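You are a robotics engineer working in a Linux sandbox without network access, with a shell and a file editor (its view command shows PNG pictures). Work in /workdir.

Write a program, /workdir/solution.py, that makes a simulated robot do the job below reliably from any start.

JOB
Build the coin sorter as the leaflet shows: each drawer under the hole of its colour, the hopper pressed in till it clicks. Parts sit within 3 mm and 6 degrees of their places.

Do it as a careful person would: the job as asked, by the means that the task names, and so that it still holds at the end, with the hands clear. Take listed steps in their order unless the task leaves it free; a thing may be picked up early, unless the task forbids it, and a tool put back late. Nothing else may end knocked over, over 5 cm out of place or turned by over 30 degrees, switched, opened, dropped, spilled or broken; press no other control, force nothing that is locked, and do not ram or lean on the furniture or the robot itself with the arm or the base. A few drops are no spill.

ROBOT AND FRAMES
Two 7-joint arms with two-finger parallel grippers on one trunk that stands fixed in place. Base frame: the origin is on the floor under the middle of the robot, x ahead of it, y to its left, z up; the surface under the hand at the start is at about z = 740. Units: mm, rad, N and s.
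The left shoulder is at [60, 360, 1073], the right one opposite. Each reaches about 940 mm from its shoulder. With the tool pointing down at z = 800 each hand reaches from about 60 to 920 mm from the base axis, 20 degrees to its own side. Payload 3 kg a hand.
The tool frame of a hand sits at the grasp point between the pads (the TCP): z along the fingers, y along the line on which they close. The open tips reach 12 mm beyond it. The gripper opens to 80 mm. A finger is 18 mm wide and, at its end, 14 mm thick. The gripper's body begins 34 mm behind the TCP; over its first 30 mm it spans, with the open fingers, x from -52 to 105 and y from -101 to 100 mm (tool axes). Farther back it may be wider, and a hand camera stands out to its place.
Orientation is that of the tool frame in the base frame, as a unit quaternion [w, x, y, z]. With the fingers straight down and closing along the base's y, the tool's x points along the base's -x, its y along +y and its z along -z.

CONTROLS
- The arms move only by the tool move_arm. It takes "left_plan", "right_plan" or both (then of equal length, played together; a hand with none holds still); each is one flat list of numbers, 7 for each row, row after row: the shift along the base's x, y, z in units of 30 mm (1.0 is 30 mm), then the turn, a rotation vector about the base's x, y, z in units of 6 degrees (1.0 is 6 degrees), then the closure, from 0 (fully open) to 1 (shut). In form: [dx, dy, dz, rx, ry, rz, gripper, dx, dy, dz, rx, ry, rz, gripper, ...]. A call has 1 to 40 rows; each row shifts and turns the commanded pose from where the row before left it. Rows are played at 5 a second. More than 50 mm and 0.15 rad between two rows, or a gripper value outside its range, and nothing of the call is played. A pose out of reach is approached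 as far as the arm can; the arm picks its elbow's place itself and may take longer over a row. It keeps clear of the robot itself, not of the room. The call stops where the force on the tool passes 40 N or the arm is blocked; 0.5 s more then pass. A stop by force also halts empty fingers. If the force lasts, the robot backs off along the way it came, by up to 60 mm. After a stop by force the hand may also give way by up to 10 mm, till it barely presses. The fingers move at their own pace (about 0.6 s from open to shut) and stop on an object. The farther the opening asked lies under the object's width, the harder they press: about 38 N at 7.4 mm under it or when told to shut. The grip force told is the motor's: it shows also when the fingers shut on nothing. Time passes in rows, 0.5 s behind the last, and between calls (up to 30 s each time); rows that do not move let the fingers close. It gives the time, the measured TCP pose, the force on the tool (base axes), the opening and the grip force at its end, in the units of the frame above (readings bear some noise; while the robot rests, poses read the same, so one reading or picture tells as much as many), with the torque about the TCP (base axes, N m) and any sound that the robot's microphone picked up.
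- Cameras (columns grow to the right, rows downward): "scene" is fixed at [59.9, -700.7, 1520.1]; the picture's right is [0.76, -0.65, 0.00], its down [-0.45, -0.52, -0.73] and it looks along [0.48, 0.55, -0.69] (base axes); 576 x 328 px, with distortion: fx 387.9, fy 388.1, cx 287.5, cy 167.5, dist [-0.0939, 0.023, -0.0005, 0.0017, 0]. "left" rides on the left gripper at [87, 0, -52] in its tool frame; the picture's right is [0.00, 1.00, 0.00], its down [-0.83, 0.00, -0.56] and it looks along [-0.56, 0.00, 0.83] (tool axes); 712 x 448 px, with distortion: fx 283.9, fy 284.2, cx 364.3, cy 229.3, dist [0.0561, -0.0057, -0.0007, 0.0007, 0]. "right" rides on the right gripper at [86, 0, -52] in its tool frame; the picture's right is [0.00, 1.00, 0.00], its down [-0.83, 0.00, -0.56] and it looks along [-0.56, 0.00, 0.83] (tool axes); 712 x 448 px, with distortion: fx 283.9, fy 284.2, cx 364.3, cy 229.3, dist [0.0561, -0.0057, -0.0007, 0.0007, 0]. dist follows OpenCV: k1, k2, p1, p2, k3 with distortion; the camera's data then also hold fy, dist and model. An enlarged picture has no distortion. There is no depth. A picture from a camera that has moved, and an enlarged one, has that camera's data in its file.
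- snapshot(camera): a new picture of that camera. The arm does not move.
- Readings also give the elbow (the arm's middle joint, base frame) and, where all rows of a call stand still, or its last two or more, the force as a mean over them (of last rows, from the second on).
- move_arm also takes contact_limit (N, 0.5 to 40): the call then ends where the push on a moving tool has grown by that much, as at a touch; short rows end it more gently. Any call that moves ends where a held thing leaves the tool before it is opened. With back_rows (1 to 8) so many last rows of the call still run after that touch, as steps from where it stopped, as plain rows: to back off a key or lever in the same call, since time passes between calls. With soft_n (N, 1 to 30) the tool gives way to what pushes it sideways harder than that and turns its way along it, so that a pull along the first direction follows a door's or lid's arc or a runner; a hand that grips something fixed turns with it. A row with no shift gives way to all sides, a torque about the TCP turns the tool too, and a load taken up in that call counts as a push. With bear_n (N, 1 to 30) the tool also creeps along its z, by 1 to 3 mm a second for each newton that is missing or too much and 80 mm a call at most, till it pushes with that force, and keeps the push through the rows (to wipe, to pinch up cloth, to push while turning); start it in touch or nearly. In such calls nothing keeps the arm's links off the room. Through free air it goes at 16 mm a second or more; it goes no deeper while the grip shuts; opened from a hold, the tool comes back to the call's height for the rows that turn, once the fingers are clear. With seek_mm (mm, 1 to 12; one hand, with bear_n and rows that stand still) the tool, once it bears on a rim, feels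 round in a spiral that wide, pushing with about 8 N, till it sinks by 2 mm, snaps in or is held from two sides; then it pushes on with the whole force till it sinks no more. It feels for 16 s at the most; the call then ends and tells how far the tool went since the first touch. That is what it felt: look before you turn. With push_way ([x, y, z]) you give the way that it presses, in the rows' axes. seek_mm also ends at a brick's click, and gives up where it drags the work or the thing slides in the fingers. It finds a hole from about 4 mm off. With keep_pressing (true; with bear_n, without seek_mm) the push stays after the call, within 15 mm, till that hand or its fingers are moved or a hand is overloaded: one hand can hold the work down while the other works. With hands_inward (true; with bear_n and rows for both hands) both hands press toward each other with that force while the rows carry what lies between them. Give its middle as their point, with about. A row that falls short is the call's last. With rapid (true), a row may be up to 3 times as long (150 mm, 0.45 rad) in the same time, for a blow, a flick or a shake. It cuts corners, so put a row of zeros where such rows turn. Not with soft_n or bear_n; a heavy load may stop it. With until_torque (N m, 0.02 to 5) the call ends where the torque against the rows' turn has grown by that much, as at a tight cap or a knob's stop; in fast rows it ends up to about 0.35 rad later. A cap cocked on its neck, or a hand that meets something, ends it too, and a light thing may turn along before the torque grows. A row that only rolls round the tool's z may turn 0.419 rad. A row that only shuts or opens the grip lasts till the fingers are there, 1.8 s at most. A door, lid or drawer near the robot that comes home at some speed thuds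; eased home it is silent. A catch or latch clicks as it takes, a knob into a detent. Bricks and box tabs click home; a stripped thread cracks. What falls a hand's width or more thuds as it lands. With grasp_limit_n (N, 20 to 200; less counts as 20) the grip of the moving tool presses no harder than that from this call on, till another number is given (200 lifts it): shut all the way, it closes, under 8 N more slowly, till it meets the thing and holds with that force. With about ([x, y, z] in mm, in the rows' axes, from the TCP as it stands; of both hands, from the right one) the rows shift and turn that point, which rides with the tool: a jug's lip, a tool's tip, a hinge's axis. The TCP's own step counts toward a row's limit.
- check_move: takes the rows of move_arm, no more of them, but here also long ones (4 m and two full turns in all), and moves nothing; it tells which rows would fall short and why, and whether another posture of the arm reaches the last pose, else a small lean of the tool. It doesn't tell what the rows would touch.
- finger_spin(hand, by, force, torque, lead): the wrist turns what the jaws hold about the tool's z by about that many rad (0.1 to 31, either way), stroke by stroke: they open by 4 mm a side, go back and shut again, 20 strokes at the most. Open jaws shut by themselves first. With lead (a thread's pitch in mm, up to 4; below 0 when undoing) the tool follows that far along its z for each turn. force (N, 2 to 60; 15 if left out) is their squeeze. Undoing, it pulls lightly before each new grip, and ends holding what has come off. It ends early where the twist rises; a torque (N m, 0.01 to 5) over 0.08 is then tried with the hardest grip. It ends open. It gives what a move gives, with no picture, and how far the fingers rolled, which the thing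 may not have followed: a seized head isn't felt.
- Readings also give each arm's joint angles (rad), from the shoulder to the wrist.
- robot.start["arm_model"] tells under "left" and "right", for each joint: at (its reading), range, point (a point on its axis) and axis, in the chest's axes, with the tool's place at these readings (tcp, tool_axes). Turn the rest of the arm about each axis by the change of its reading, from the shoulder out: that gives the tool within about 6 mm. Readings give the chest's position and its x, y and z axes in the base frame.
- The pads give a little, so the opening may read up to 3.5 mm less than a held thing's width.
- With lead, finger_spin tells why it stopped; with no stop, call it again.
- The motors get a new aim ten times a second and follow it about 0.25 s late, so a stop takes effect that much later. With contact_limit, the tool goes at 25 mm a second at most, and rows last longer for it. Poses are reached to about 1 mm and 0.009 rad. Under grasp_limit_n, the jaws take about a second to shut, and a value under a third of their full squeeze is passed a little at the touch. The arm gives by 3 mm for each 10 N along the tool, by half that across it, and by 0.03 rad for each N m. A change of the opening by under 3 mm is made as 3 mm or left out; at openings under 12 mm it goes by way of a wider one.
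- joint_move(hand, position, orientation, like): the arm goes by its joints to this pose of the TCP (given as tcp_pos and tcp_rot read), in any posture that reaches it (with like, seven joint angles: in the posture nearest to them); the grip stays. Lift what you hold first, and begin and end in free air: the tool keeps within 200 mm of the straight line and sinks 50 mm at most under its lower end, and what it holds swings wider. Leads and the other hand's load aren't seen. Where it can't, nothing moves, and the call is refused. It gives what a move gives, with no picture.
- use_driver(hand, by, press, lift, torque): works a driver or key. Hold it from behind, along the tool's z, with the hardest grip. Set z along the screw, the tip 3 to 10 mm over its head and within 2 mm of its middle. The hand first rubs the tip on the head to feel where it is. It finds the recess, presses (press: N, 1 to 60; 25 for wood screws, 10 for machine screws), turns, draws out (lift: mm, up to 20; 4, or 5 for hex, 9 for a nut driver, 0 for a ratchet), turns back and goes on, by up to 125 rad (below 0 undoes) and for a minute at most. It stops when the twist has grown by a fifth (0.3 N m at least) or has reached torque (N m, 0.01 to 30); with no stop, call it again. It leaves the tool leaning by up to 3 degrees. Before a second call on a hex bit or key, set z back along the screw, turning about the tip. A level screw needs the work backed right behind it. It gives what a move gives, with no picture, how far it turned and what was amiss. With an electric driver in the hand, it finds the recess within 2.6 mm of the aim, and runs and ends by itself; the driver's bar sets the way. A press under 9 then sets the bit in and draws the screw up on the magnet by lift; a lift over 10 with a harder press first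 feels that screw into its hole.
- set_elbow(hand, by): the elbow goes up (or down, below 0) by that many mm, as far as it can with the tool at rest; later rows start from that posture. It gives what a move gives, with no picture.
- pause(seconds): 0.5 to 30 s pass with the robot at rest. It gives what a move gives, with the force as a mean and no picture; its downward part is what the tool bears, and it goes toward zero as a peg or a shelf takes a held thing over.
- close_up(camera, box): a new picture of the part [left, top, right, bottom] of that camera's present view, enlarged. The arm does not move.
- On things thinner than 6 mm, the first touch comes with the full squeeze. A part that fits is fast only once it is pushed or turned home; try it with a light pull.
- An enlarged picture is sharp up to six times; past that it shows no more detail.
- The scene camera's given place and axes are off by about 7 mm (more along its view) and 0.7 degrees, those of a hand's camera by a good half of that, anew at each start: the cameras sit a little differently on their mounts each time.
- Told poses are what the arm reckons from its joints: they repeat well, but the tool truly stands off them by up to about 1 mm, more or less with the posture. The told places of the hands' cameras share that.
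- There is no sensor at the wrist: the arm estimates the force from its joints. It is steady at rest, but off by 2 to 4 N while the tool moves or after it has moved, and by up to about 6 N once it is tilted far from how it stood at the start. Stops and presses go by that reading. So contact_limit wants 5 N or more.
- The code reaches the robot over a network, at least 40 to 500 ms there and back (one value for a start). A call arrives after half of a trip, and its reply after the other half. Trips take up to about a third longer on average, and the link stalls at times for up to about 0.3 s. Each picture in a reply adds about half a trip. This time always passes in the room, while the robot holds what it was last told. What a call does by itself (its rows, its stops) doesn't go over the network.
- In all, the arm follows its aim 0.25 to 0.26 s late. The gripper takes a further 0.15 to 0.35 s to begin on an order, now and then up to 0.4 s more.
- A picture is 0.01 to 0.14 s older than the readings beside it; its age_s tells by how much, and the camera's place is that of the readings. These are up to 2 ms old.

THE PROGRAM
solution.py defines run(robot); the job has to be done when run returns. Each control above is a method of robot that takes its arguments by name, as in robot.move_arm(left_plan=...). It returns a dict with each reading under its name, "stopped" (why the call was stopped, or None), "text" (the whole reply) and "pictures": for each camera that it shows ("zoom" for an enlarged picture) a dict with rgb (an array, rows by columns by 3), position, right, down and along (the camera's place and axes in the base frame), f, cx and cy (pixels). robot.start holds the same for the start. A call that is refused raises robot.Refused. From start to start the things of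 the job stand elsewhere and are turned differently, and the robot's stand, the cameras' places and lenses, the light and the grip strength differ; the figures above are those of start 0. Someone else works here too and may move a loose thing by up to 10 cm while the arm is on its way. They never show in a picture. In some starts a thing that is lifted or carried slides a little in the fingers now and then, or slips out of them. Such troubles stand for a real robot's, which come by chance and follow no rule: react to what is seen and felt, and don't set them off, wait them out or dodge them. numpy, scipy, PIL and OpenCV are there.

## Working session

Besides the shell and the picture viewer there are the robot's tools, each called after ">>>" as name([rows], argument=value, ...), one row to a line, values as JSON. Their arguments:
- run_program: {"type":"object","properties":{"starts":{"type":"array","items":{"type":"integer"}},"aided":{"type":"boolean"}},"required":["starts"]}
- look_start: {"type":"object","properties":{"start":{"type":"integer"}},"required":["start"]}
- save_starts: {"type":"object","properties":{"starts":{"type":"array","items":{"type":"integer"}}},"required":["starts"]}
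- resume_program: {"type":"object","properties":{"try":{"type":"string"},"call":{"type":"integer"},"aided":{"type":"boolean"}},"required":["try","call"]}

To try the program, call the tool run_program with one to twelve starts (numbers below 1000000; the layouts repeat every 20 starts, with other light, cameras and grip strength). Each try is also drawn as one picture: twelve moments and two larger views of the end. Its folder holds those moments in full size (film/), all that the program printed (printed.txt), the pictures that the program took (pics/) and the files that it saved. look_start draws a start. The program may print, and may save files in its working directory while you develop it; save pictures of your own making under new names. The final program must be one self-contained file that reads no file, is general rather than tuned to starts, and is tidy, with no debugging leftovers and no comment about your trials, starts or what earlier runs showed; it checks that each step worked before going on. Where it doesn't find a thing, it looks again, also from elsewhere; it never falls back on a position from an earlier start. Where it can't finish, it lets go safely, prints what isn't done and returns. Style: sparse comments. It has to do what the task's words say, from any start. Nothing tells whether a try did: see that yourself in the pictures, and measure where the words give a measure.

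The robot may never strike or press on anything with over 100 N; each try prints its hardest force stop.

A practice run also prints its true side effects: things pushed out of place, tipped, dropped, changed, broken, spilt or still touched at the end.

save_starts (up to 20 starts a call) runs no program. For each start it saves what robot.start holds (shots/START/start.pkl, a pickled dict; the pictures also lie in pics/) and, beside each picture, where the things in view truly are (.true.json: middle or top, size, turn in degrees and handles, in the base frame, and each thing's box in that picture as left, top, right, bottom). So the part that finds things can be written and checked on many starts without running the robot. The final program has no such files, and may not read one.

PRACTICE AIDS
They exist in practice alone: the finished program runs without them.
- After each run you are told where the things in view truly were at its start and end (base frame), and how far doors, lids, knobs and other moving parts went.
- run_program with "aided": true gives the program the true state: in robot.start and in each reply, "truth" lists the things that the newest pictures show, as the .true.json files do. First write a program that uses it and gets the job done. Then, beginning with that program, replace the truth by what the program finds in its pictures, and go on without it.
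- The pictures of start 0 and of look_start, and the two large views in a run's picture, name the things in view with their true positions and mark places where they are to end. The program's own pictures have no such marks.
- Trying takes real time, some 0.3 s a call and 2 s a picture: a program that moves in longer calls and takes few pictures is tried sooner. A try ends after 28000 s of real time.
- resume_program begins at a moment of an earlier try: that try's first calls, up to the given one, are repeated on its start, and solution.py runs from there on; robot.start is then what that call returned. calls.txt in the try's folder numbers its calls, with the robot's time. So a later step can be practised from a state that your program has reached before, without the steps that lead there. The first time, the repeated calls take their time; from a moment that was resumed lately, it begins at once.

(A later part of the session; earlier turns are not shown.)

```bash
cd /workdir && cat src/30_vision.py src/40_arm.py
```

```text
# ---------------------------------------------------------------- seeing

class View:
    """An undistorted picture with the pose of its camera."""

    def __init__(self, picture, mount=np.eye(4), hands=NOTHING, gain=1.0):
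        self.rgb = (picture["rgb"] * gain).astype(np.float32)
        self.f, self.centre = picture["f"], np.array([picture["cx"], picture["cy"]])
        self.size = np.array(self.rgb.shape[1::-1])
        self.told = at(*picture["position"])
        axes = np.array([picture["right"], picture["down"], picture["along"]]).T
        self.told[:3, :3] = Rotation.from_matrix(axes).as_matrix()
        self.hands = hands
        self.place(self.told @ mount)

    def place(self, pose):
        self.pose, self.eye, self.axes = pose, pose[:3, 3], pose[:3, :3]

    def project(self, points):
        p = (points - self.eye) @ self.axes
        depth = np.maximum(p[..., 2], 1.0)
        return self.centre + self.f * p[..., :2] / depth[..., None], depth

    def on_level(self, pixels, z):
        rays = (pixels - self.centre) / self.f @ self.axes[:, :2].T + self.axes[:, 2]
        return self.eye + rays * (z - self.eye[2]) / np.minimum(rays[..., 2:], -1e-3)

    def covered(self, boxes):
        mask = np.zeros(self.rgb.shape[:2], np.uint8)
        for b in boxes:
            pixels, depth = self.project(put(b, CUBE))
            if depth.min() > 5:
                cv2.fillConvexPoly(mask, cv2.convexHull(pixels.round().astype(np.int32)), 1)
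        return cv2.dilate(mask, None) > 0

    def under(self, image, points, poses):
        """The image's values at the points of a shape, for each of many poses."""
        pixels = self.project(points @ poses[:, :3, :3].swapaxes(1, 2) + poses[:, None, :3, 3])[0]
        pixels = pixels.round().astype(int).clip(0, self.size - 1)
        return image[pixels[..., 1], pixels[..., 0]]

    def inside(self, pixels, border=4):
        return ((pixels > border) & (pixels < self.size - border)).all(-1)

    def sample(self, image, pixels):
        pixels = pixels.astype(np.float32)
        return cv2.remap(image, pixels[..., 0], pixels[..., 1], cv2.INTER_LINEAR, borderMode=cv2.BORDER_REPLICATE)

    def visible_edges(self, shape, T, others):
        """Indices and image normals of the shape's edge points that this view shows."""
        points = put(T, shape.points)
        pixels, depth = self.project(points)
        way = self.project(points + shape.ways @ T[:3, :3].T)[0] - pixels
        length = norm(way, axis=1)
        i = np.nonzero(self.inside(pixels) & (length > 0.25 * self.f / depth))[0]
        i = i[in_sight(points[i], self.eye, np.vstack([T @ shape.boxes, others]))]
        i = i[in_sight(points[i], self.eye, self.hands, skin=-1.0)]
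        return i, way[i, ::-1] * (-1, 1) / length[i, None]

    def edge_candidates(self, pixels, normals, reach, length=3.0):
        """Offsets and strengths of the three best edges across each point, averaged along the edge."""
        step = max(0.5, reach / 14)
        image = cv2.GaussianBlur(self.rgb, (0, 0), max(0.8, step))
        offsets = np.arange(-np.ceil(reach / step) - 2, np.ceil(reach / step) + 3) * step
        grid = pixels[:, None] + offsets[:, None] * normals[:, None]
        along = normals[:, None, ::-1] * (-1, 1)
        profile = np.mean([self.sample(image, grid + k * along) for k in np.linspace(-length, length, 7)], 0)
        slope = norm(profile[:, 2:] - profile[:, :-2], axis=2)
        a, b, c = slope[:, :-2], slope[:, 1:-1], slope[:, 2:]
        peaks = np.where((b >= a) & (b > c), b, 0)
        places = offsets[2:-2] + step * (0.5 * (a - c) / np.minimum(a - 2 * b + c, -1e-6)).clip(-1, 1)
        best = np.argsort(-peaks, axis=1)[:, :3]
        return np.take_along_axis(places, best, 1), np.take_along_axis(peaks, best, 1)


def fit(shape, T, views, others=NOTHING, reach=3.0, slack=(20, 20, 20, 20, 20, 20), axes=np.eye(4), contrast=10.0):
    """Pull a shape onto the edges in the views; slack (in axes) says how far it may go.

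    Returns the pose and the share of its visible edge points that lie on an edge.
    """
    start, pivot = T, shape.points.mean(0)
    stiff = np.kron(np.eye(2), axes[:3, :3].T) / np.array(slack, float)[:, None]
    stiff = stiff.T @ stiff
    reaches = [reach * 0.55 ** k for k in range(8) if reach * 0.55 ** k > 0.7] + [0.6, 0.6]
    for mm in reaches:
        found = []
        for view in views:
            i, normals = view.visible_edges(shape, T, others)
            if len(i):
                pixels, depth = view.project(put(T, shape.points[i]))
                scale = view.f / np.median(depth)
                span = max(2.0, mm * scale)
                offsets, strength = view.edge_candidates(pixels, normals, span, max(3.0, 2 * scale))
                trust = (strength / contrast - 0.15).clip(0, 1) * (1 + strength / contrast) ** 0.15
                found.append((view, i, normals, (pixels * normals).sum(1)[:, None] + offsets, trust, span, scale))
        if sum(len(f[1]) for f in found) < 12:
            return start, 0.0
        for soften in (1.0, 0.7, 0.5, 0.35, 0.25):
            middle = put(T, pivot)
            moved = np.r_[middle - put(start, pivot), delta(start, T)[1]]
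            H, g, hits = stiff.copy(), stiff @ moved, []
            for view, i, normals, places, trust, span, scale in found:
                points = put(T, shape.points[i])
                pixels, depth = view.project(points)
                errors = (pixels * normals).sum(1)[:, None] - places
                weights = trust / (1 + (errors / max(0.8, soften * span)) ** 2) ** 2
                pick = np.arange(len(i)), weights.argmax(1)
                pull = np.c_[view.f * normals, -((pixels - view.centre) * normals).sum(1)] @ view.axes.T
                pull /= depth[:, None]
                J = np.c_[pull, np.radians(np.cross(points - middle, pull))]
                w = weights[pick] / (0.5 + (0.3 * scale) ** 2)
                H, g = H + J.T @ (J * w[:, None]), g + J.T @ (w * errors[pick])
                hits.append((trust * (np.abs(errors) < max(0.9, 0.35 * scale))).max(1).clip(0, 0.5) * 2)
            step = -np.linalg.solve(H, g)
            T = nudged(T, step[:3], step[3:], middle)
    return T, np.concatenate(hits).mean()


def best_guesses(shape, guesses, view, others=NOTHING, blur=1.0, count=3, contrast=10.0):
    """The few distinct poses among many whose edges lie best on those of the view."""
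    i, normals = view.visible_edges(shape, guesses[len(guesses) // 2], others)
    if len(i) < 12:
        return [guesses[len(guesses) // 2]]
    keep = slice(None, None, len(i) // 160 + 1)
    points, normals = shape.points[i[keep]], normals[keep]
    scale = view.f / view.project(guesses[0][:3, 3])[1]
    image = cv2.GaussianBlur(view.rgb, (0, 0), 1.0)
    gx, gy = cv2.Sobel(image, -1, 1, 0) / 8, cv2.Sobel(image, -1, 0, 1) / 8
    bins = np.round(np.arctan2(normals[:, 1], normals[:, 0]) * 12 / np.pi).astype(int) % 12
    pixels = view.project(points @ guesses[:, :3, :3].swapaxes(1, 2) + guesses[:, None, :3, 3])[0]
    pixels = pixels.round().astype(int).clip(0, view.size - 1)
    score = np.zeros(len(guesses))
    for k in set(bins):
        c, s = np.cos(k * np.pi / 12), np.sin(k * np.pi / 12)
        edge = ((norm(gx * c + gy * s, axis=2) - norm(gy * c - gx * s, axis=2)) / contrast).clip(0, 1)
        edge = cv2.GaussianBlur(edge.astype(np.float32), (0, 0), max(0.8, 0.6 * blur * scale))
        score += edge[pixels[:, bins == k, 1], pixels[:, bins == k, 0]].sum(1)
    return distinct(guesses, score, count, 2.5 * blur, 3 * blur)


def spread(T, axes, **ranges):
    """Poses around T: a grid of (limit, step) along x, y, z and about a, b, c of a frame."""
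    grids = [np.arange(-ranges[k][0], ranges[k][0] + 1e-6, ranges[k][1]) if k in ranges else [0.0] for k in "xyzabc"]
    grid = np.array(list(itertools.product(*grids)))
    moves = np.tile(np.eye(4), (len(grid), 1, 1))
    moves[:, :3, 3] = grid[:, :3]
    moves[:, :3, :3] = Rotation.from_rotvec(grid[:, 3:], degrees=True).as_matrix()
    return axes @ moves @ inv(axes) @ T


def search(shape, guesses, views, others=NOTHING, blur=1.0, contrast=10.0, **options):
    starts = best_guesses(shape, guesses, views[0], others, blur, contrast=contrast)
    return max((fit(shape, T, views, others, 2 * blur, contrast=contrast, **options) for T in starts),
               key=lambda result: result[1])


def tints(rgb):
    """Masks of the kit's colours in a white-balanced picture; pale is paler than usual for its hue."""
    h, s, v = cv2.split(cv2.cvtColor(cv2.GaussianBlur(rgb, (0, 0), 0.7) / 255, cv2.COLOR_RGB2HSV))
    usual = np.full_like(s, 0.3)
    for low, high in ((10, 60), (120, 185), (195, 240)):
        ground = (h > low) & (h < high)
        usual[ground] = np.median(np.r_[s[ground & (s > 0.2)], 0.3])
    return {"pale": cv2.medianBlur(s / usual, 5) < 0.74,
            "green": (h > 80) & (h < 135) & (s > 0.33),
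            "yellow": (h > 39) & (h < 66) & (s > 0.54),
            "red": ((h < 12) | (h > 335)) & (s > 0.4),
            "orange": (h > 13) & (h < 36) & (s > 0.6),
            "card": (h > 26) & (h < 55) & (s > 0.22) & (s < 0.58) & (v > 0.25),
            "grey": (s < 0.13) & (v > 0.22)}


def paint_maps(view, hiders):
    """For each colour +1 where it is, -1 where it is not and 0 where the view is blocked."""
    free = np.float32(~view.covered(np.vstack([hiders, view.hands])))
    free[[0, -1]] = free[:, [0, -1]] = 0
    maps = {colour: cv2.GaussianBlur(mask * np.float32(2) - 1, (0, 0), 1.0) * free
            for colour, mask in tints(view.rgb).items()}
    return {**maps, "free": free}


def paint_score(part, poses, view, maps):
    score = sum(weight * view.under(maps[colour], points, poses).mean(1) for points, colour, weight in part.paint)
    return score / sum(abs(weight) for _, _, weight in part.paint)


def distinct(poses, scores, count, mm, degrees):
    chosen = []
    for k in np.argsort(-scores)[:400]:
        if len(chosen) < count and not any(near(poses[k], T, mm, degrees) for T in chosen):
            chosen.append(poses[k])
    return chosen


def detect(part, view, maps, case, hiders):
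    """The pose in which a loose part best explains the view, and how well it does."""
    points, colour, _ = part.paint[0]
    places = put(case, grid(range(-280, 150, 5), range(-480, 481, 5), MAT + part.lying))
    pixels = view.project(places + (0, 0, points[0, 2]))[0]
    span = round(50 * view.f / (view.eye[2] - places[0, 2]))
    plenty = cv2.blur(maps[colour].clip(0), (span, span))
    places = places[view.inside(pixels) & (view.sample(plenty, pixels[None])[0] > 0.2)]
    if not len(places):
        return None, 0.0
    turns = [0] if part.round else range(0, 360, 8)
    poses = np.repeat([rz(turn) for turn in turns], len(places), 0)
    poses[:, :3, 3] = np.tile(places, (len(turns), 1))
    results = []
    for T in distinct(poses, paint_score(part, poses, view, maps), 4, 15, 30):
        around = spread(T, T, x=(6, 1.5), y=(6, 1.5), c=(6, 2))
        T = around[paint_score(part, around, view, maps).argmax()]
        if paint_score(part, T[None], view, maps)[0] > 0.3:
            T, score = search(part, spread(T, T @ at(z=10), x=(3, 1.5), y=(4.5, 1.5), z=(8, 4), a=(16, 8), b=(10, 5)),
                              [view], hiders, 1.5, slack=(10, 10, 5, 6, 6, 6))
            results.append((T, (score + paint_score(part, T[None], view, maps)[0]) / 2))
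    return max(results, key=lambda result: result[1], default=(None, 0.0))


def silhouettes(part, views, maps, places, count=8):
    """Poses of any tilt, near the places, whose outline best covers the part's colour in all views."""
    rng = np.random.default_rng(0)
    volumes = np.abs(np.linalg.det(part.boxes))
    picked = part.boxes[rng.choice(len(volumes), 160, p=volumes / volumes.sum())]
    points = (picked[:, :3, :3] @ rng.uniform(-1, 1, (160, 3, 1)))[..., 0] + picked[:, :3, 3]
    middle, breadth = points.mean(0), inv(np.cov(points.T))
    breadth /= np.linalg.eigvalsh(breadth).max()

    def merit(poses):
        total = 0
        for view, image in zip(views, maps):
            sight = ((view.eye - poses[:, None, :3, 3]) @ poses[:, :3, :3])[:, 0]
            area = np.sqrt(((sight @ breadth) * sight).sum(1)) / norm(sight, axis=1)
            total = total + area * view.under(image, points - middle, poses).mean(1)
        lowest = (poses[:, 2, :3] @ (points - middle).T).min(1) + poses[:, 2, 3]
        return total / len(views) - np.abs(lowest - lowest.clip(places[:, 2].min() - 7, places[:, 2].max())) / 50

    plenty = sum(view.under(cv2.blur(image, (21, 21)), places, np.eye(4)[None])[0] for view, image in zip(views, maps))
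    poses = np.tile(np.eye(4), (12000, 1, 1))
    poses[:, :3, 3] = rng.choice(places[np.argsort(-plenty)[:400]], len(poses))
    poses[:, :3, :3] = Rotation.from_quat(rng.normal(size=(len(poses), 4))).as_matrix()
    poses = np.array(distinct(poses, merit(poses), 48, 20, 30))
    for stride in np.geomspace(10, 1, 20):
        tries = np.repeat(poses, 40, 0)
        steps = rng.normal(0, stride, (len(tries), 6)) * (np.arange(len(tries)) % 40 > 0)[:, None]
        tries[:, :3, 3] += 0.7 * steps[:, :3]
        tries[:, :3, :3] = Rotation.from_rotvec(steps[:, 3:], degrees=True).as_matrix() @ tries[:, :3, :3]
        poses = tries[merit(tries).reshape(-1, 40).argmax(1) + 40 * np.arange(len(poses))]
    return [T @ at(*-middle) for T in distinct(poses, merit(poses), count, 6, 10)]


def find_dots(view, level):
    """A rough pose of the case from the three coloured dots on its apron."""
    spots, masks = [], tints(view.rgb)
    for colour in BAYS:
        _, _, stats, centres = cv2.connectedComponentsWithStats(masks[colour].astype(np.uint8))
        places = [view.on_level(c, level) for c in centres[1:]]
        spots.append([p for p, area in zip(places, stats[1:, 4]) if 50 < area * (norm(p - view.eye) / view.f) ** 2 < 400])
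    for green, yellow, red in itertools.product(*spots):
        row = green - red
        if abs(norm(row) - 2 * BAYS["green"]) < 9 and norm(green + red - 2 * yellow) < 8:
            yield at(*(green + red) / 2) @ rz(np.degrees(np.arctan2(-row[0], row[1]))) @ at(-DOTS_X)


# ---------------------------------------------------------------- the arms

LENS = at(87, 0, -52) @ ry(-34) @ rz(90)
HAND = np.array([box((-21, 21), (-102, 102), (-60, -34)), box((-31, 31), (-104, 104), (-105, -60)),
                 box((-52, -28), (-18, 18), (-84, -48)), box((-44, 44), (-92, 92), (-200, -112)),
                 at(95, 0, -68) @ ry(-34) @ box((-13, 13), (-14, 14), (-13, 13)),
                 at(56, 0, -84) @ ry(-25) @ box((-30, 30), (-5, 5), (-5, 5))])
FINGER = np.array([box((-9, 9), (0, 14), (-8, 12)), box((-10, 10), (3, 20), (-16, -8)),
                   box((-11, 11), (8, 26), (-34, -16))])


def fingers(width):
    one = at(y=width / 2) @ FINGER
    return np.vstack([one, rz(180) @ one])


def hand_boxes(width):
    return np.vstack([fingers(width), HAND])


@cache
def all_grasps(part):
    """Every way to pinch a part, the deep ones near its middle cheapest."""
    grasps = []
    for points, axis, width in part.sites:
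        opening = min(80, width + 16)
        for point, turn, flip, back in itertools.product(points, range(0, 360, 15), (0, 180), (0, 6, 10.6)):
            pose = at(*point) @ (rz(90), np.eye(4), rx(90))[axis] @ ry(turn) @ rz(flip) @ at(z=-back)
            if clearance(pose @ hand_boxes(opening), part.boxes, 5) > 2:
                grasps.append(Grasp(pose, width, opening, back / 2 + norm(point - part.points.mean(0)) / 15))
    return grasps


def aimed(target, distance, yaw, slant):
    """Tool pose whose camera looks at target, slant degrees off the vertical, toward yaw."""
    return at(*target) @ rz(yaw) @ ry(34 - slant) @ DOWN @ ry(-34) @ at(z=-distance) @ rz(90) @ inv(LENS)


class Arm:
    def __init__(self, robot, name):
        self.robot, self.name, self.side = robot, name, 1 if name == "left" else -1
        model = robot.start["arm_model"][name]
        chest = at(*robot.start["chest position"])
        chest[:3, :3] = np.array(robot.start["chest axes"]).T
        self.zero, self.limits = np.array(model["at"]), np.array(model["range"])
        self.pivots = put(chest, model["point"])
        self.spins = np.array(model["axis"]) @ chest[:3, :3].T
        self.spins /= norm(self.spins, axis=1)[:, None]
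        self.tool = at(*model["tcp"])
        self.tool[:3, :3] = np.array(model["tool_axes"]).T
        self.tool = chest @ self.tool
        self.mount, self.drift, self.gain = np.eye(4), np.eye(4), 1.0
        self.held = self.hold = self.grasp = None
        self.sounds = []
        self.read(robot.start)
        self.grip = float(np.clip(1 - self.width / 80, 0, 1))

    def read(self, reply):
        self.reply = reply
        self.pose = at(*reply[self.name + "_tcp_pos"])
        self.pose[:3, :3] = Rotation.from_quat(np.roll(reply[self.name + "_tcp_rot"], -1)).as_matrix()
        self.joints = np.array(reply[self.name + "_joint angles"])
        self.width = reply[self.name + "_grip_width"]
        self.force = np.array(reply[self.name + "_ft_force"])
        self.sounds += [reply["heard"]] if reply.get("heard") else []
        if self.held and self.width < 0.8 * self.grasp.width - 1.2:
            raise Slipped(f"the {self.held.name} slipped out of the hand")
        return reply["stopped"]

    def forward(self, q):
        """Tool poses, joint places and joint axes for rows of joint angles."""
        turns = Rotation.from_rotvec((self.spins * (q - self.zero)[..., None]).reshape(-1, 3))
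        steps = np.tile(np.eye(4), (len(q), 7, 1, 1))
        steps[..., :3, :3] = turns.as_matrix().reshape(-1, 7, 3, 3)
        steps[..., :3, 3] = self.pivots - (steps[..., :3, :3] @ self.pivots[..., None])[..., 0]
        for k in range(1, 7):
            steps[:, k] = steps[:, k - 1] @ steps[:, k]
        places = (steps[..., :3, :3] @ self.pivots[..., None])[..., 0] + steps[..., :3, 3]
        return steps[:, 6] @ self.tool, places, (steps[..., :3, :3] @ self.spins[..., None])[..., 0]

    def solve(self, T, q, rounds=50, comfort=1.0):
        """Joint angles for pose T from rows of first guesses, and the room left to their limits."""
        low, high = self.limits.T
        for k in range(rounds):
            poses, places, spins = self.forward(q)
            error = np.c_[(T[:3, 3] - poses[:, :3, 3]) / 300,
                          Rotation.from_matrix(T[:3, :3] @ poses[:, :3, :3].swapaxes(1, 2)).as_rotvec()]
            if not comfort and np.abs(error).max() < 1e-3:
                break
            Jt = np.concatenate([np.cross(spins, poses[:, None, :3, 3] - places) / 300, spins], 2)
            J = Jt.swapaxes(1, 2)
            back = Jt @ inv(J @ Jt + 2e-4 * np.eye(6))
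            wish = -0.5 * ((2 * q - low - high) / (high - low)) ** 7 - q * (0, 0, 0.08, 0, 0.01, 0, 0)
            wish = wish[..., None] * comfort * (k < rounds - 6)
            step = (back @ (error[..., None] - J @ wish) + wish)[..., 0]
            q = (q + step / np.maximum(1, np.abs(step).max(1, keepdims=True) / 0.4)).clip(low, high)
        return q, np.where(norm(error, axis=1) < 3e-3, np.minimum(q - low, high - q).min(1), -1)

    def follow(self, poses, q):
        """Joint angles along a row of poses for each first posture, and the least room on the way."""
        path, room = [], 9.0
        for T in poses:
            q, left = self.solve(T, q, 6, comfort=0)
            path.append(q)
            room = np.minimum(room, left)
        return np.array(path), room

    def strain(self, q, room):
        return 6 * (0.6 - room).clip(0) + np.abs(q[:, 2])

    def postures(self, T, then=()):
        """Good postures for pose T, best first, from which the poses in then are reached as well."""
        seeds = [[0.4, 0.5, 0, 2.0, q5, 0.9, q7] for q5 in (-1.5, 0, 1.5) for q7 in (-3, -1.5, 0, 1.5)]
        q, room = self.solve(T, np.array([self.joints, *seeds]))
        if room.max() > 0.12 and len(then):
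            room = np.minimum(room, self.follow(route([T, *then], 40), q)[1])
        strain = self.strain(q, room)
        good = []
        for k in np.argsort(strain + 0.15 * np.abs(q - self.joints).max(1)):
            if room[k] > 0.12 and all(np.abs(q[k] - other).max() > 0.4 for _, other in good):
                good.append((strain[k], q[k]))
        return good

    def links(self, places):
        """Boxes round the forearm and the wrist."""
        boxes = []
        for a, b, radius in ((places[3], places[4], 60), (places[4], places[6], 52)):
            turn = Rotation.align_vectors([b - a], [(1, 0, 0)])[0].as_rotvec(degrees=True)
            boxes.append(twist(a, turn) @ box((0, norm(b - a) + 45), (-radius, radius), (-radius, radius)))
        return np.array(boxes)

    def bulk(self):
        """The hand and what it holds, in the tool frame."""
        boxes = hand_boxes(self.width)
        return boxes if self.held is None else np.vstack([boxes, self.hold @ self.held.boxes])

    def clicked(self):
        return any("snap" in sound or "click" in sound for sound in self.sounds)

    def held_pose(self):
        return self.drift @ self.pose @ self.hold

    def body(self):
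        """The hand and the forearm where they are now."""
        return np.vstack([self.pose @ hand_boxes(self.width), self.links(self.forward(self.joints[None])[1][0])])

    def rows(self, move, turn, count, **options):
        row = [float(v) for v in (*move / count / 30, *turn / count / 6, self.grip)]
        for first in range(0, count, 40):
            plan = {self.name + "_plan": row * min(40, count - first)}
            if self.read(self.robot.move_arm(**plan, **options)):
                return False
        return True

    def move(self, T, speed=150.0, **options):
        """Go straight to T; False if the move was stopped."""
        move, turn = delta(self.pose, T)
        return self.rows(move, turn, int(max(norm(move), 5 * norm(turn)) * 5 / speed) + 1, **options)

    def creep(self, T, speed=12.0, limit=7.0):
        """Go to T unless something is in the way; a stop that does not repeat is taken for noise."""
        stop = None
        while not self.move(T, speed, contact_limit=limit):
            if stop is not None and near(stop, self.pose, 4, 2):
                return False
            stop, speed = self.pose, min(speed, 10.0)
        return True

    def settle(self, T, mm=0.3, degrees=0.2):
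        for _ in range(4):
            if near(self.pose, T, mm, degrees) or not self.move(T, 40):
                break

    def set_width(self, width):
        self.grip = float(np.clip(1 - width / 80, 0, 1))
        self.rows(np.zeros(3), np.zeros(3), 2)

    def jump(self, T, q):
        turn = np.roll(Rotation.from_matrix(T[:3, :3]).as_quat(), 1)
        return not self.read(self.robot.joint_move(
            hand=self.name, position=T[:3, 3].tolist(), orientation=turn.tolist(), like=q.tolist()))

    def swing(self, T, q, splits=2):
        """Go to T by the joints, in halves where the robot does not take the way in one."""
        try:
            return self.jump(T, q)
        except self.robot.Refused:
            if not splits:
                raise
        middle = (self.joints + q) / 2
        return self.swing(self.forward(middle[None])[0][0], middle, splits - 1) and self.swing(T, q, splits - 1)

    def rest(self, seconds=0.5):
        self.read(self.robot.pause(seconds=seconds))

    def frame(self, points):
        """The part of the camera's picture that holds the points."""
        wide = self.robot.start["pictures"][self.name]
        size = np.array(wide["rgb"].shape[1::-1])
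        low, high = np.zeros(2), size
        if points is not None:
            p = put(inv(self.pose @ LENS @ self.mount), points)
            p = p[:, :2] / np.maximum(p[:, 2:], 10)
            p *= 1 + wide["dist"][0] * (p ** 2).sum(1, keepdims=True).clip(0, 2)
            pixels = (p * wide["f"] + (wide["cx"], wide["cy"])).clip(0, size)
            span = size * np.clip(((np.ptp(pixels, axis=0) + 50) / size).max(), 0.2, 1)
            low = ((pixels.min(0) + pixels.max(0) - span) / 2).clip(0, size - span)
            high = low + span
        return [int(v) for v in (*low, *high)]

    def look(self, points=None, frame=None):
        self.rest()
        picture = self.robot.close_up(camera=self.name, box=frame or self.frame(points))["pictures"]["zoom"]
        # The camera's place is taken from the tool's, so that the two stay rigid with each other.
        eye = self.pose[:3, 3] - inv(LENS)[:3, 3] @ np.array([picture[axis] for axis in ("right", "down", "along")])
        return View({**picture, "position": eye}, self.mount, self.pose @ fingers(self.width), self.gain)

    def sight_fingers(self):
        """Where the camera sees the open fingers; their white also sets its colour balance."""
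        self.set_width(80)
        view = self.look(corners([self.pose @ box((-12, 14), (-64, 64), (-14, 18))]))
        view.hands = NOTHING
        guesses = spread(self.pose, at(*self.pose[:3, 3]) @ inv(at(*view.eye)) @ view.pose, x=(12, 1), y=(12, 1), z=(21, 3))
        T, score = search(FINGER_MARKS, guesses, [view], contrast=30, slack=(9, 9, 9, 0.6, 0.6, 0.6))
        if score < 0.4:
            return None
        white = view.project(put(T, [(9, y, z) for y in (51.7, -51.7) for z in range(-3, 9)]))[0]
        self.gain = self.gain * np.array((142, 140, 128)) / np.median(view.sample(view.rgb, white[None])[0], 0)
        pads = FINGER_MARKS.points.mean(0) + [(0, 49, 0), (0, -49, 0)]
        return put(inv(view.pose) @ T, pads), put(inv(view.told) @ self.pose, pads)
```

```bash
cd /workdir && cat src/50_cell.py src/60_find.py
```

```text
# ---------------------------------------------------------------- the work place

TABLE = 740.0
LIFTS = (0, 30, 70, 130, 210)


class Cell:
    """What is known of the place, and safe travel in it."""

    def __init__(self, robot):
        self.robot = robot
        self.left, self.right = Arm(robot, "left"), Arm(robot, "right")
        self.case = None
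        self.poses = {}

    def other(self, arm):
        return self.left if arm is self.right else self.right

    def things(self, *without):
        """Boxes of the case and of the parts that lie or sit somewhere."""
        parts = [T @ part.boxes for part, T in self.poses.items() if part not in without]
        return np.vstack([self.case @ CASE.boxes, *parts])

    def obstacles(self, *without):
        if self.case is None:
            return np.array([box((200, 1200), (-900, 900), (0, TABLE + 160))])
        leaflet = at(124, 0, MAT - 7) @ ry(24) @ box((0, 80), (-360, 360), (0, 295))
        return np.vstack([self.things(*without), self.case @ BOARD, [self.case @ leaflet]])

    def is_clear(self, bulk, poses, margin, obstacles):
        return all(clearance(T @ bulk, obstacles, margin + 1) > margin for T in poses)

    def arm_is_clear(self, arm, joints, obstacles, margin):
        poses, places, _ = arm.forward(joints)
        bulk = arm.bulk()
        return all(clearance(np.vstack([T @ bulk, arm.links(p)]), obstacles, margin + 1) > margin
                   for T, p in zip(poses, places))

    def ways(self, arm, T, then):
        """Clear ways to T as (start, end, posture), straight ones first; those have no posture."""
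        idle = self.other(arm)
        obstacles = np.vstack([self.obstacles(), idle.body(), idle.pose @ idle.bulk()])
        options, here, bulk = arm.postures(T, then), arm.pose, arm.bulk()
        if not options:
            return
        leeway = min(1.5, clearance(here @ bulk, obstacles) - 0.5)
        ups = [up for up in LIFTS if self.is_clear(bulk, route([here, at(z=up) @ here], 15), leeway, obstacles)]
        downs = [down for down in LIFTS if self.is_clear(bulk, route([T, at(z=down) @ T], 15), 1.0, obstacles)]
        pairs = [(at(z=up) @ here, at(z=down) @ T) for up, down in sorted(itertools.product(ups, downs), key=sum)]
        for start, end in pairs:
            if not self.is_clear(bulk, route([start, end], 20), 14, obstacles):
                continue
            path, room = arm.follow(route([start, end], 30), arm.follow(route([here, start], 40), arm.joints[None])[0][-1])
            last, left = arm.follow(route([end, T, *then], 40), path[-1])
            if min(room, left) < 0.1 or arm.strain(last[-1], left) > options[0][0] + (1.2 if arm.held else 0.4):
                break
            if self.arm_is_clear(arm, path[:, 0], obstacles, 10):
                yield start, end, None
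                break
        for (start, end), (_, q) in itertools.product(pairs, options[:3]):
            (q0,), (room0,) = arm.solve(start, arm.joints[None], 14, comfort=0)
            (q1,), (room1,) = arm.solve(end, q[None], 14, comfort=0)
            path = np.linspace(q0, q1, int(np.abs(q1 - q0).max() / 0.08) + 2)
            if min(room0, room1) > 0.03 and self.arm_is_clear(arm, path, obstacles, 22):
                yield start, end, q1

    def travel(self, arm, T, then=()):
        """Bring the tool to T through free air, in a posture that also reaches the poses in then."""
        for start, end, q in itertools.islice(self.ways(arm, T, then), 4):
            try:
                done = (near(arm.pose, start, 2, 2) or arm.move(start)) and (
                    arm.move(end, 200) if q is None else arm.swing(end, q))
            except self.robot.Refused:
                continue
            if done and (near(end, T, 2, 2) or arm.move(T)) and near(arm.pose, T, 6, 3):
                return
            raise Trouble(f"the {arm.name} arm did not get through: {arm.reply['stopped']}")
        raise Trouble(f"the {arm.name} arm has no clear way")

    def park(self, arm):
        T = at(380, 470 * arm.side, TABLE + 400) @ DOWN
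        if not near(arm.pose, T, 30, 20):
            self.travel(arm, T)

    def view_from(self, arm, target, distance, directions, points=None):
        """A picture from the first of the (yaw, slant) directions that the arm can take up."""
        for yaw, slant in directions:
            try:
                self.travel(arm, aimed(target, distance, yaw, slant))
            except Trouble:
                continue
            return arm.look(points)
        raise Trouble(f"the {arm.name} camera cannot get a view")

    def find_case(self, arm):
        level = TABLE + 7 - MAT
        for x, y in ((620, -60), (480, -150), (760, -100), (600, 150), (600, -300)):
            view = self.view_from(arm, (x, y, level), 420, [(0, 16), (0, 30)])
            for T in find_dots(view, level):
                T, score = search(CASE, spread(T, T, x=(6, 2), y=(6, 2), c=(3, 1.5)), [view], blur=2.0)
                if score > 0.55:
                    self.case = T
                    return
        raise Trouble("the case is not in sight")

    def calibrate(self, arm):
        """Find how the hand's camera sits on its mount, and the case, from several views."""
        self.park(self.other(arm))
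        marks = arm.sight_fingers()
        if marks is not None:
            arm.mount = at(*(marks[1] - marks[0]).mean(0))
        if self.case is None:
            self.find_case(arm)
        seen = []
        for distance, yaw, slant in ((330, 0, 16), (260, 0, 46), (300, -70, 26), (260, 180, 0), (300, 50, 30),
                                     (330, -40, 40), (300, -25, 28), (380, -10, 35)):
            try:
                view = self.view_from(arm, put(self.case, (0, 0, 45)), distance, [(yaw * arm.side, slant)],
                                      corners(self.case @ CASE.boxes))
            except Trouble:
                continue
            across = at(*self.case[:3, 3] - view.eye) @ view.pose
            T, score = search(CASE, spread(self.case, across, x=(12, 2), y=(12, 2), z=(10, 5)), [view], blur=2.0)
            if score > 0.55:
                seen.append((view.told, inv(view.pose) @ T))
                arm.mount, self.case = solve_mount(seen, marks, self.case)
            if len(seen) == 4:
                return
        if len(seen) < 2:
            raise Trouble(f"the {arm.name} camera could not be calibrated")


def solve_mount(seen, marks, case):
    """The camera's offset and the level case pose that agree best with all sightings."""
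    def unpack(v):
        return twist(v[:3], v[3:6]), at(*v[6:9]) @ rz(v[9])

    def misfit(v):
        mount, T = unpack(v)
        errors = [np.r_[delta(T, told @ mount @ sighting)] / np.repeat((0.6, 0.12), 3) for told, sighting in seen]
        if marks is not None:
            errors.append(((put(mount, marks[0]) - marks[1]) / (0.1, 0.05, 0.3)).ravel())
        return np.concatenate([*errors, v[:3] / 5, v[3:6] / 0.5])

    first = np.r_[np.zeros(6), case[:3, 3], delta(np.eye(4), case)[1][2]]
    return unpack(least_squares(misfit, first, loss="soft_l1", f_scale=2).x)


# ---------------------------------------------------------------- finding the parts

FROM_ABOVE = ((0, 5), (0, 18), (30, 18), (-30, 18), (0, 30))
FROM_ASIDE = ((0, 38), (40, 38), (-40, 38), (90, 34), (-90, 34), (0, 24))
ALL_ROUND = ((0, 8), (30, 38), (-30, 38), (0, 42), (80, 30), (-80, 30), (0, 24))


class Finder(Cell):

    def __init__(self, robot):
        super().__init__(robot)
        self.seated, self.lost = [], {}

    def prepare(self):
        for arm in (self.right, self.left):
            self.calibrate(arm)
            for part in (TALL, SHORT, PANE):
                self.poses[part] = self.case @ part.stored
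            for y in (-230, 0) if arm is self.right else (250,):
                self.scan(self.view_from(arm, put(self.case, (-110, y, 0)), 300, FROM_ABOVE))

    def scan(self, view):
        """Check the loose parts against a wide view, and look in it for those not known."""
        held = (self.left.held, self.right.held)
        loose = [part for part in LOOSE if part not in self.seated and part not in held]
        hiders = self.things(*loose)
        maps = paint_maps(view, hiders)
        for part in loose:
            if part in self.poses:
                T = self.poses[part]
                shown = view.under(maps["free"], part.points, T[None])[0] * in_sight(put(T, part.points), view.eye, self.things(part))
                if shown.mean() < 0.75 or paint_score(part, T[None], view, maps)[0] > 0.35:
                    continue
                del self.poses[part]
            T, score = detect(part, view, maps, self.case, hiders)
            if score > 0.72:
                self.poses[part] = T

    def lying(self):
        return [part for part in LOOSE if part in self.poses and part not in self.seated]

    def arms_for(self, point):
        return (self.left, self.right) if put(inv(self.case), point)[1] > 20 else (self.right, self.left)

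    def free_camera(self, point):
        """The arm that looks at a point, with the other one out of the way."""
        arm = self.arms_for(point)[0]
        self.park(self.other(arm))
        return arm

    def measure(self, part):
        """Measure a part that lies upright on the mat, from two sides; False if it is not there."""
        T = self.poses[part]
        middle = put(T, part.points.mean(0))
        arm = self.free_camera(middle)
        self.scan(self.view_from(arm, middle, 250, FROM_ABOVE))
        if part not in self.poses or not near(T, self.poses[part], 25, 180):
            return False
        T = self.poses[part]
        around = corners(T @ part.boxes)
        views = [arm.look(around), self.view_from(arm, middle, 230, FROM_ASIDE, around)]
        guesses = spread(T, T @ at(z=15), x=(3, 1.5), y=(3, 1.5), z=(12, 4), a=(12, 6), b=(12, 6))
        self.poses[part], score = search(part, guesses, views, self.obstacles(part), 2.0, slack=(10,) * 6)
        if score < 0.7:
            self.lose(part, T)
        return part in self.poses

    def evidence(self, part, view):
        """+1 where a view shows the part's colour, -1 where the part cannot be, little where it cannot tell."""
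        others = {other: T @ other.boxes for other, T in self.poses.items() if other is not part}
        alike = [boxes for other, boxes in others.items() if other.colour == part.colour]
        small = [self.case @ BOARD[2:], *[boxes for other, boxes in others.items() if other is not LID and other.opaque]]
        if part is LID:
            alike = [self.case @ CASE.boxes, self.case @ BOARD[2:]]
        image = paint_maps(view, NOTHING)[part.colour]
        patches = cv2.connectedComponents(np.uint8(image >= 0))[1]
        ground = view.on_level(np.indices(view.size).T, self.case[2, 3] + MAT)
        leaflet = (put(inv(self.case), ground)[..., 0] > 115) & (patches == patches[0, 0]) & ~view.covered(self.case @ CASE.boxes)
        unsure = np.where(image > 0, leaflet | view.covered(np.vstack([NOTHING, *alike])), view.covered(np.vstack(small)))
        return np.where(unsure, -0.1, image)

    def make_out(self, part, views, spot):
        """The pose, however it has fallen, in which a part best explains the views, and how well it does."""
        board, results = self.case @ BOARD, []
        others = np.vstack([self.things(part, PANE), board[2:]])
        places = grid(range(-160, 161, 8), range(-160, 161, 8), *np.arange(MAT, RIM + 30, 12)) + (*spot[:2], self.case[2, 3])
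        places = places[(np.abs(put(inv(board[0]), places)[:, :2]) < (1.3, 1.15)).all(1)]
        maps = [self.evidence(part, view) for view in views]
        middle = at(*np.mean([part.points.min(0), part.points.max(0)], 0))
        for guess, flip in itertools.product(silhouettes(part, views, maps, places), (np.eye(4), rx(180), ry(180), rz(180))):
            T, score = fit(part, guess @ middle @ flip @ inv(middle), views, others, 7.0, contrast=7.0)
            edges = sum(len(view.visible_edges(part, T, others)[0]) for view in views)
            sunk = clearance(T @ part.boxes, np.vstack([self.case @ CASE.boxes[1:], board[:2]])) < -4
            floats = clearance(T @ part.boxes, self.obstacles(part)) > 12
            on_board = (np.abs(put(inv(board[0]) @ T, middle[:3, 3])[:2]) < (1.3, 1.15)).all()
            if on_board and not sunk and not floats and edges > 0.4 * len(part.points):
                results.append((edges * (score - 0.5), T, score))
        return max(results, key=lambda result: result[0], default=(0, None, 0.0))[1:]

    def trace(self, part, spot):
        """Look from three sides for a part that lies any way up near a spot; True if it was found."""
        for turn in (0, 12, -12):
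            arm, views, others = self.free_camera(spot), [], self.things(part, PANE)
            ways = [(yaw + turn, slant) for yaw, slant in ALL_ROUND]
            ways.sort(key=lambda way: in_sight(spot + CUBE * (30, 30, 9), (aimed(spot, 260, *way) @ LENS)[:3, 3], others).mean() < 0.5)
            for way in ways:
                with suppress(Trouble):
                    views += [self.view_from(arm, spot, 260, [way], spot + (65 if turn else 95) * CUBE)] if len(views) < 3 else []
            T, score = self.make_out(part, views, spot) if len(views) > 1 else (None, 0.0)
            if score < 0.3:
                break
            spot, aim = put(T, part.points.mean(0)), spot
            if score > 0.7 and norm(spot - aim) < 70:
                self.poses[part] = T
                return True
        return False

    def hunt(self, part):
        """Look over the whole board, from several sides, until the part shows."""
        spots = put(self.case, grid((-110, 20), (0, -250, 250), 0))
        for directions, spot in itertools.product((FROM_ABOVE, FROM_ASIDE), spots) if part in LOOSE else ():
            with suppress(Trouble):
                self.scan(self.view_from(self.free_camera(spot), spot, 320, directions))
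            if part in self.poses:
                return
        if not any(self.trace(part, spot) for spot in spots):
            raise Trouble(f"the {part.name} is not in sight")

    def lose(self, part, T):
        """The part is no longer where it was; it is first looked for below pose T."""
        self.poses.pop(part, None)
        self.lost[part] = put(T, part.points.mean(0))
        self.lost[part][2] = min(self.lost[part][2], self.case[2, 3] + (RIM if LID in self.seated else 25))

    def locate(self, part):
        for _ in range(5):
            T = self.poses.get(part)
            if part in LOOSE and T is not None and T[2, 2] > 0.85 and T[2, 3] < self.case[2, 3] + 15:
                if self.measure(part):
                    return
                continue
            spot = self.lost.pop(part, None) if T is None else put(T, part.points.mean(0))
            if spot is not None and self.trace(part, spot) or self.is_stored(part):
                return
            self.poses.pop(part, None)
            self.hunt(part)
        raise Trouble(f"the {part.name} could not be measured")

    def is_stored(self, part):
        return part.stored is not None and part in self.poses and near(self.poses[part], self.case @ part.stored, 8, 4)

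    def recheck(self, arm, part, reach):
        """Look at a part once more from the hand that is about to take it."""
        T, other = self.poses[part], self.other(arm)
        shape, turn = (part.stand, 0.5) if self.is_stored(part) else (part, 0.01 if part.round else 2)
        view = arm.look(put(T, shape.points))
        view.hands = np.vstack([view.hands, other.pose @ hand_boxes(other.width)])
        guesses = spread(T, T, x=(reach, reach / 5), y=(reach, reach / 5))
        T, score = search(shape, guesses, [view], self.things(part), 0.8, part.contrast,
                          slack=(2, 2, 0.7, 0.3, 0.3, turn), axes=T)
        if score < 0.6 or not near(T, self.poses[part], reach + 0.5, 4):
            return False
        self.poses[part] = T
        return True

    def find_hold(self, arm, views, doubt):
        """Measure the part in the hand, where it can only slide in the plane of the pads."""
        part, tool, others = arm.held, arm.drift @ arm.pose, self.things()
        pads = np.array([tool @ box((-9, 9), (-arm.width / 2 - 1, arm.width / 2 + 1), (-8, 12))])

        def shown(T):
            return sum(len(view.visible_edges(part, T, others)[0]) for view in views)

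        T, score = fit(part, tool @ arm.hold, views, others, min(2.0, 3 * doubt),
                       (doubt, 0.03, doubt, 0.02, doubt, 0.02), tool, part.contrast)
        expected = shown(T)
        for reach, turns, enough, lead in ((9, (0,), 0.95, 0.08), (33, range(-84, 85, 14), 0.68, 0.15)):
            bar = max(0.62, score + lead)
            for turn in turns if score < enough else ():
                guesses = spread(tool @ ry(turn) @ arm.hold, tool, x=(reach, 1.5), z=(reach, 1.5), b=(8, 2))
                slid, merit = search(part, guesses, views, others, 1.5, part.contrast,
                                     slack=(3, 0.03, 3, 0.02, 3, 0.02), axes=tool)
                merit *= min(1, shown(slid) / (0.7 * expected + 1))
                if merit > bar and clearance(slid @ part.boxes, pads) < 0 and clearance(slid @ part.boxes, others) > -2:
                    T, score, bar = slid, merit, merit
        if score < 0.45:
            raise Trouble(f"the {part.name} cannot be made out in the hand")
        arm.hold = inv(tool) @ T
        return score
```

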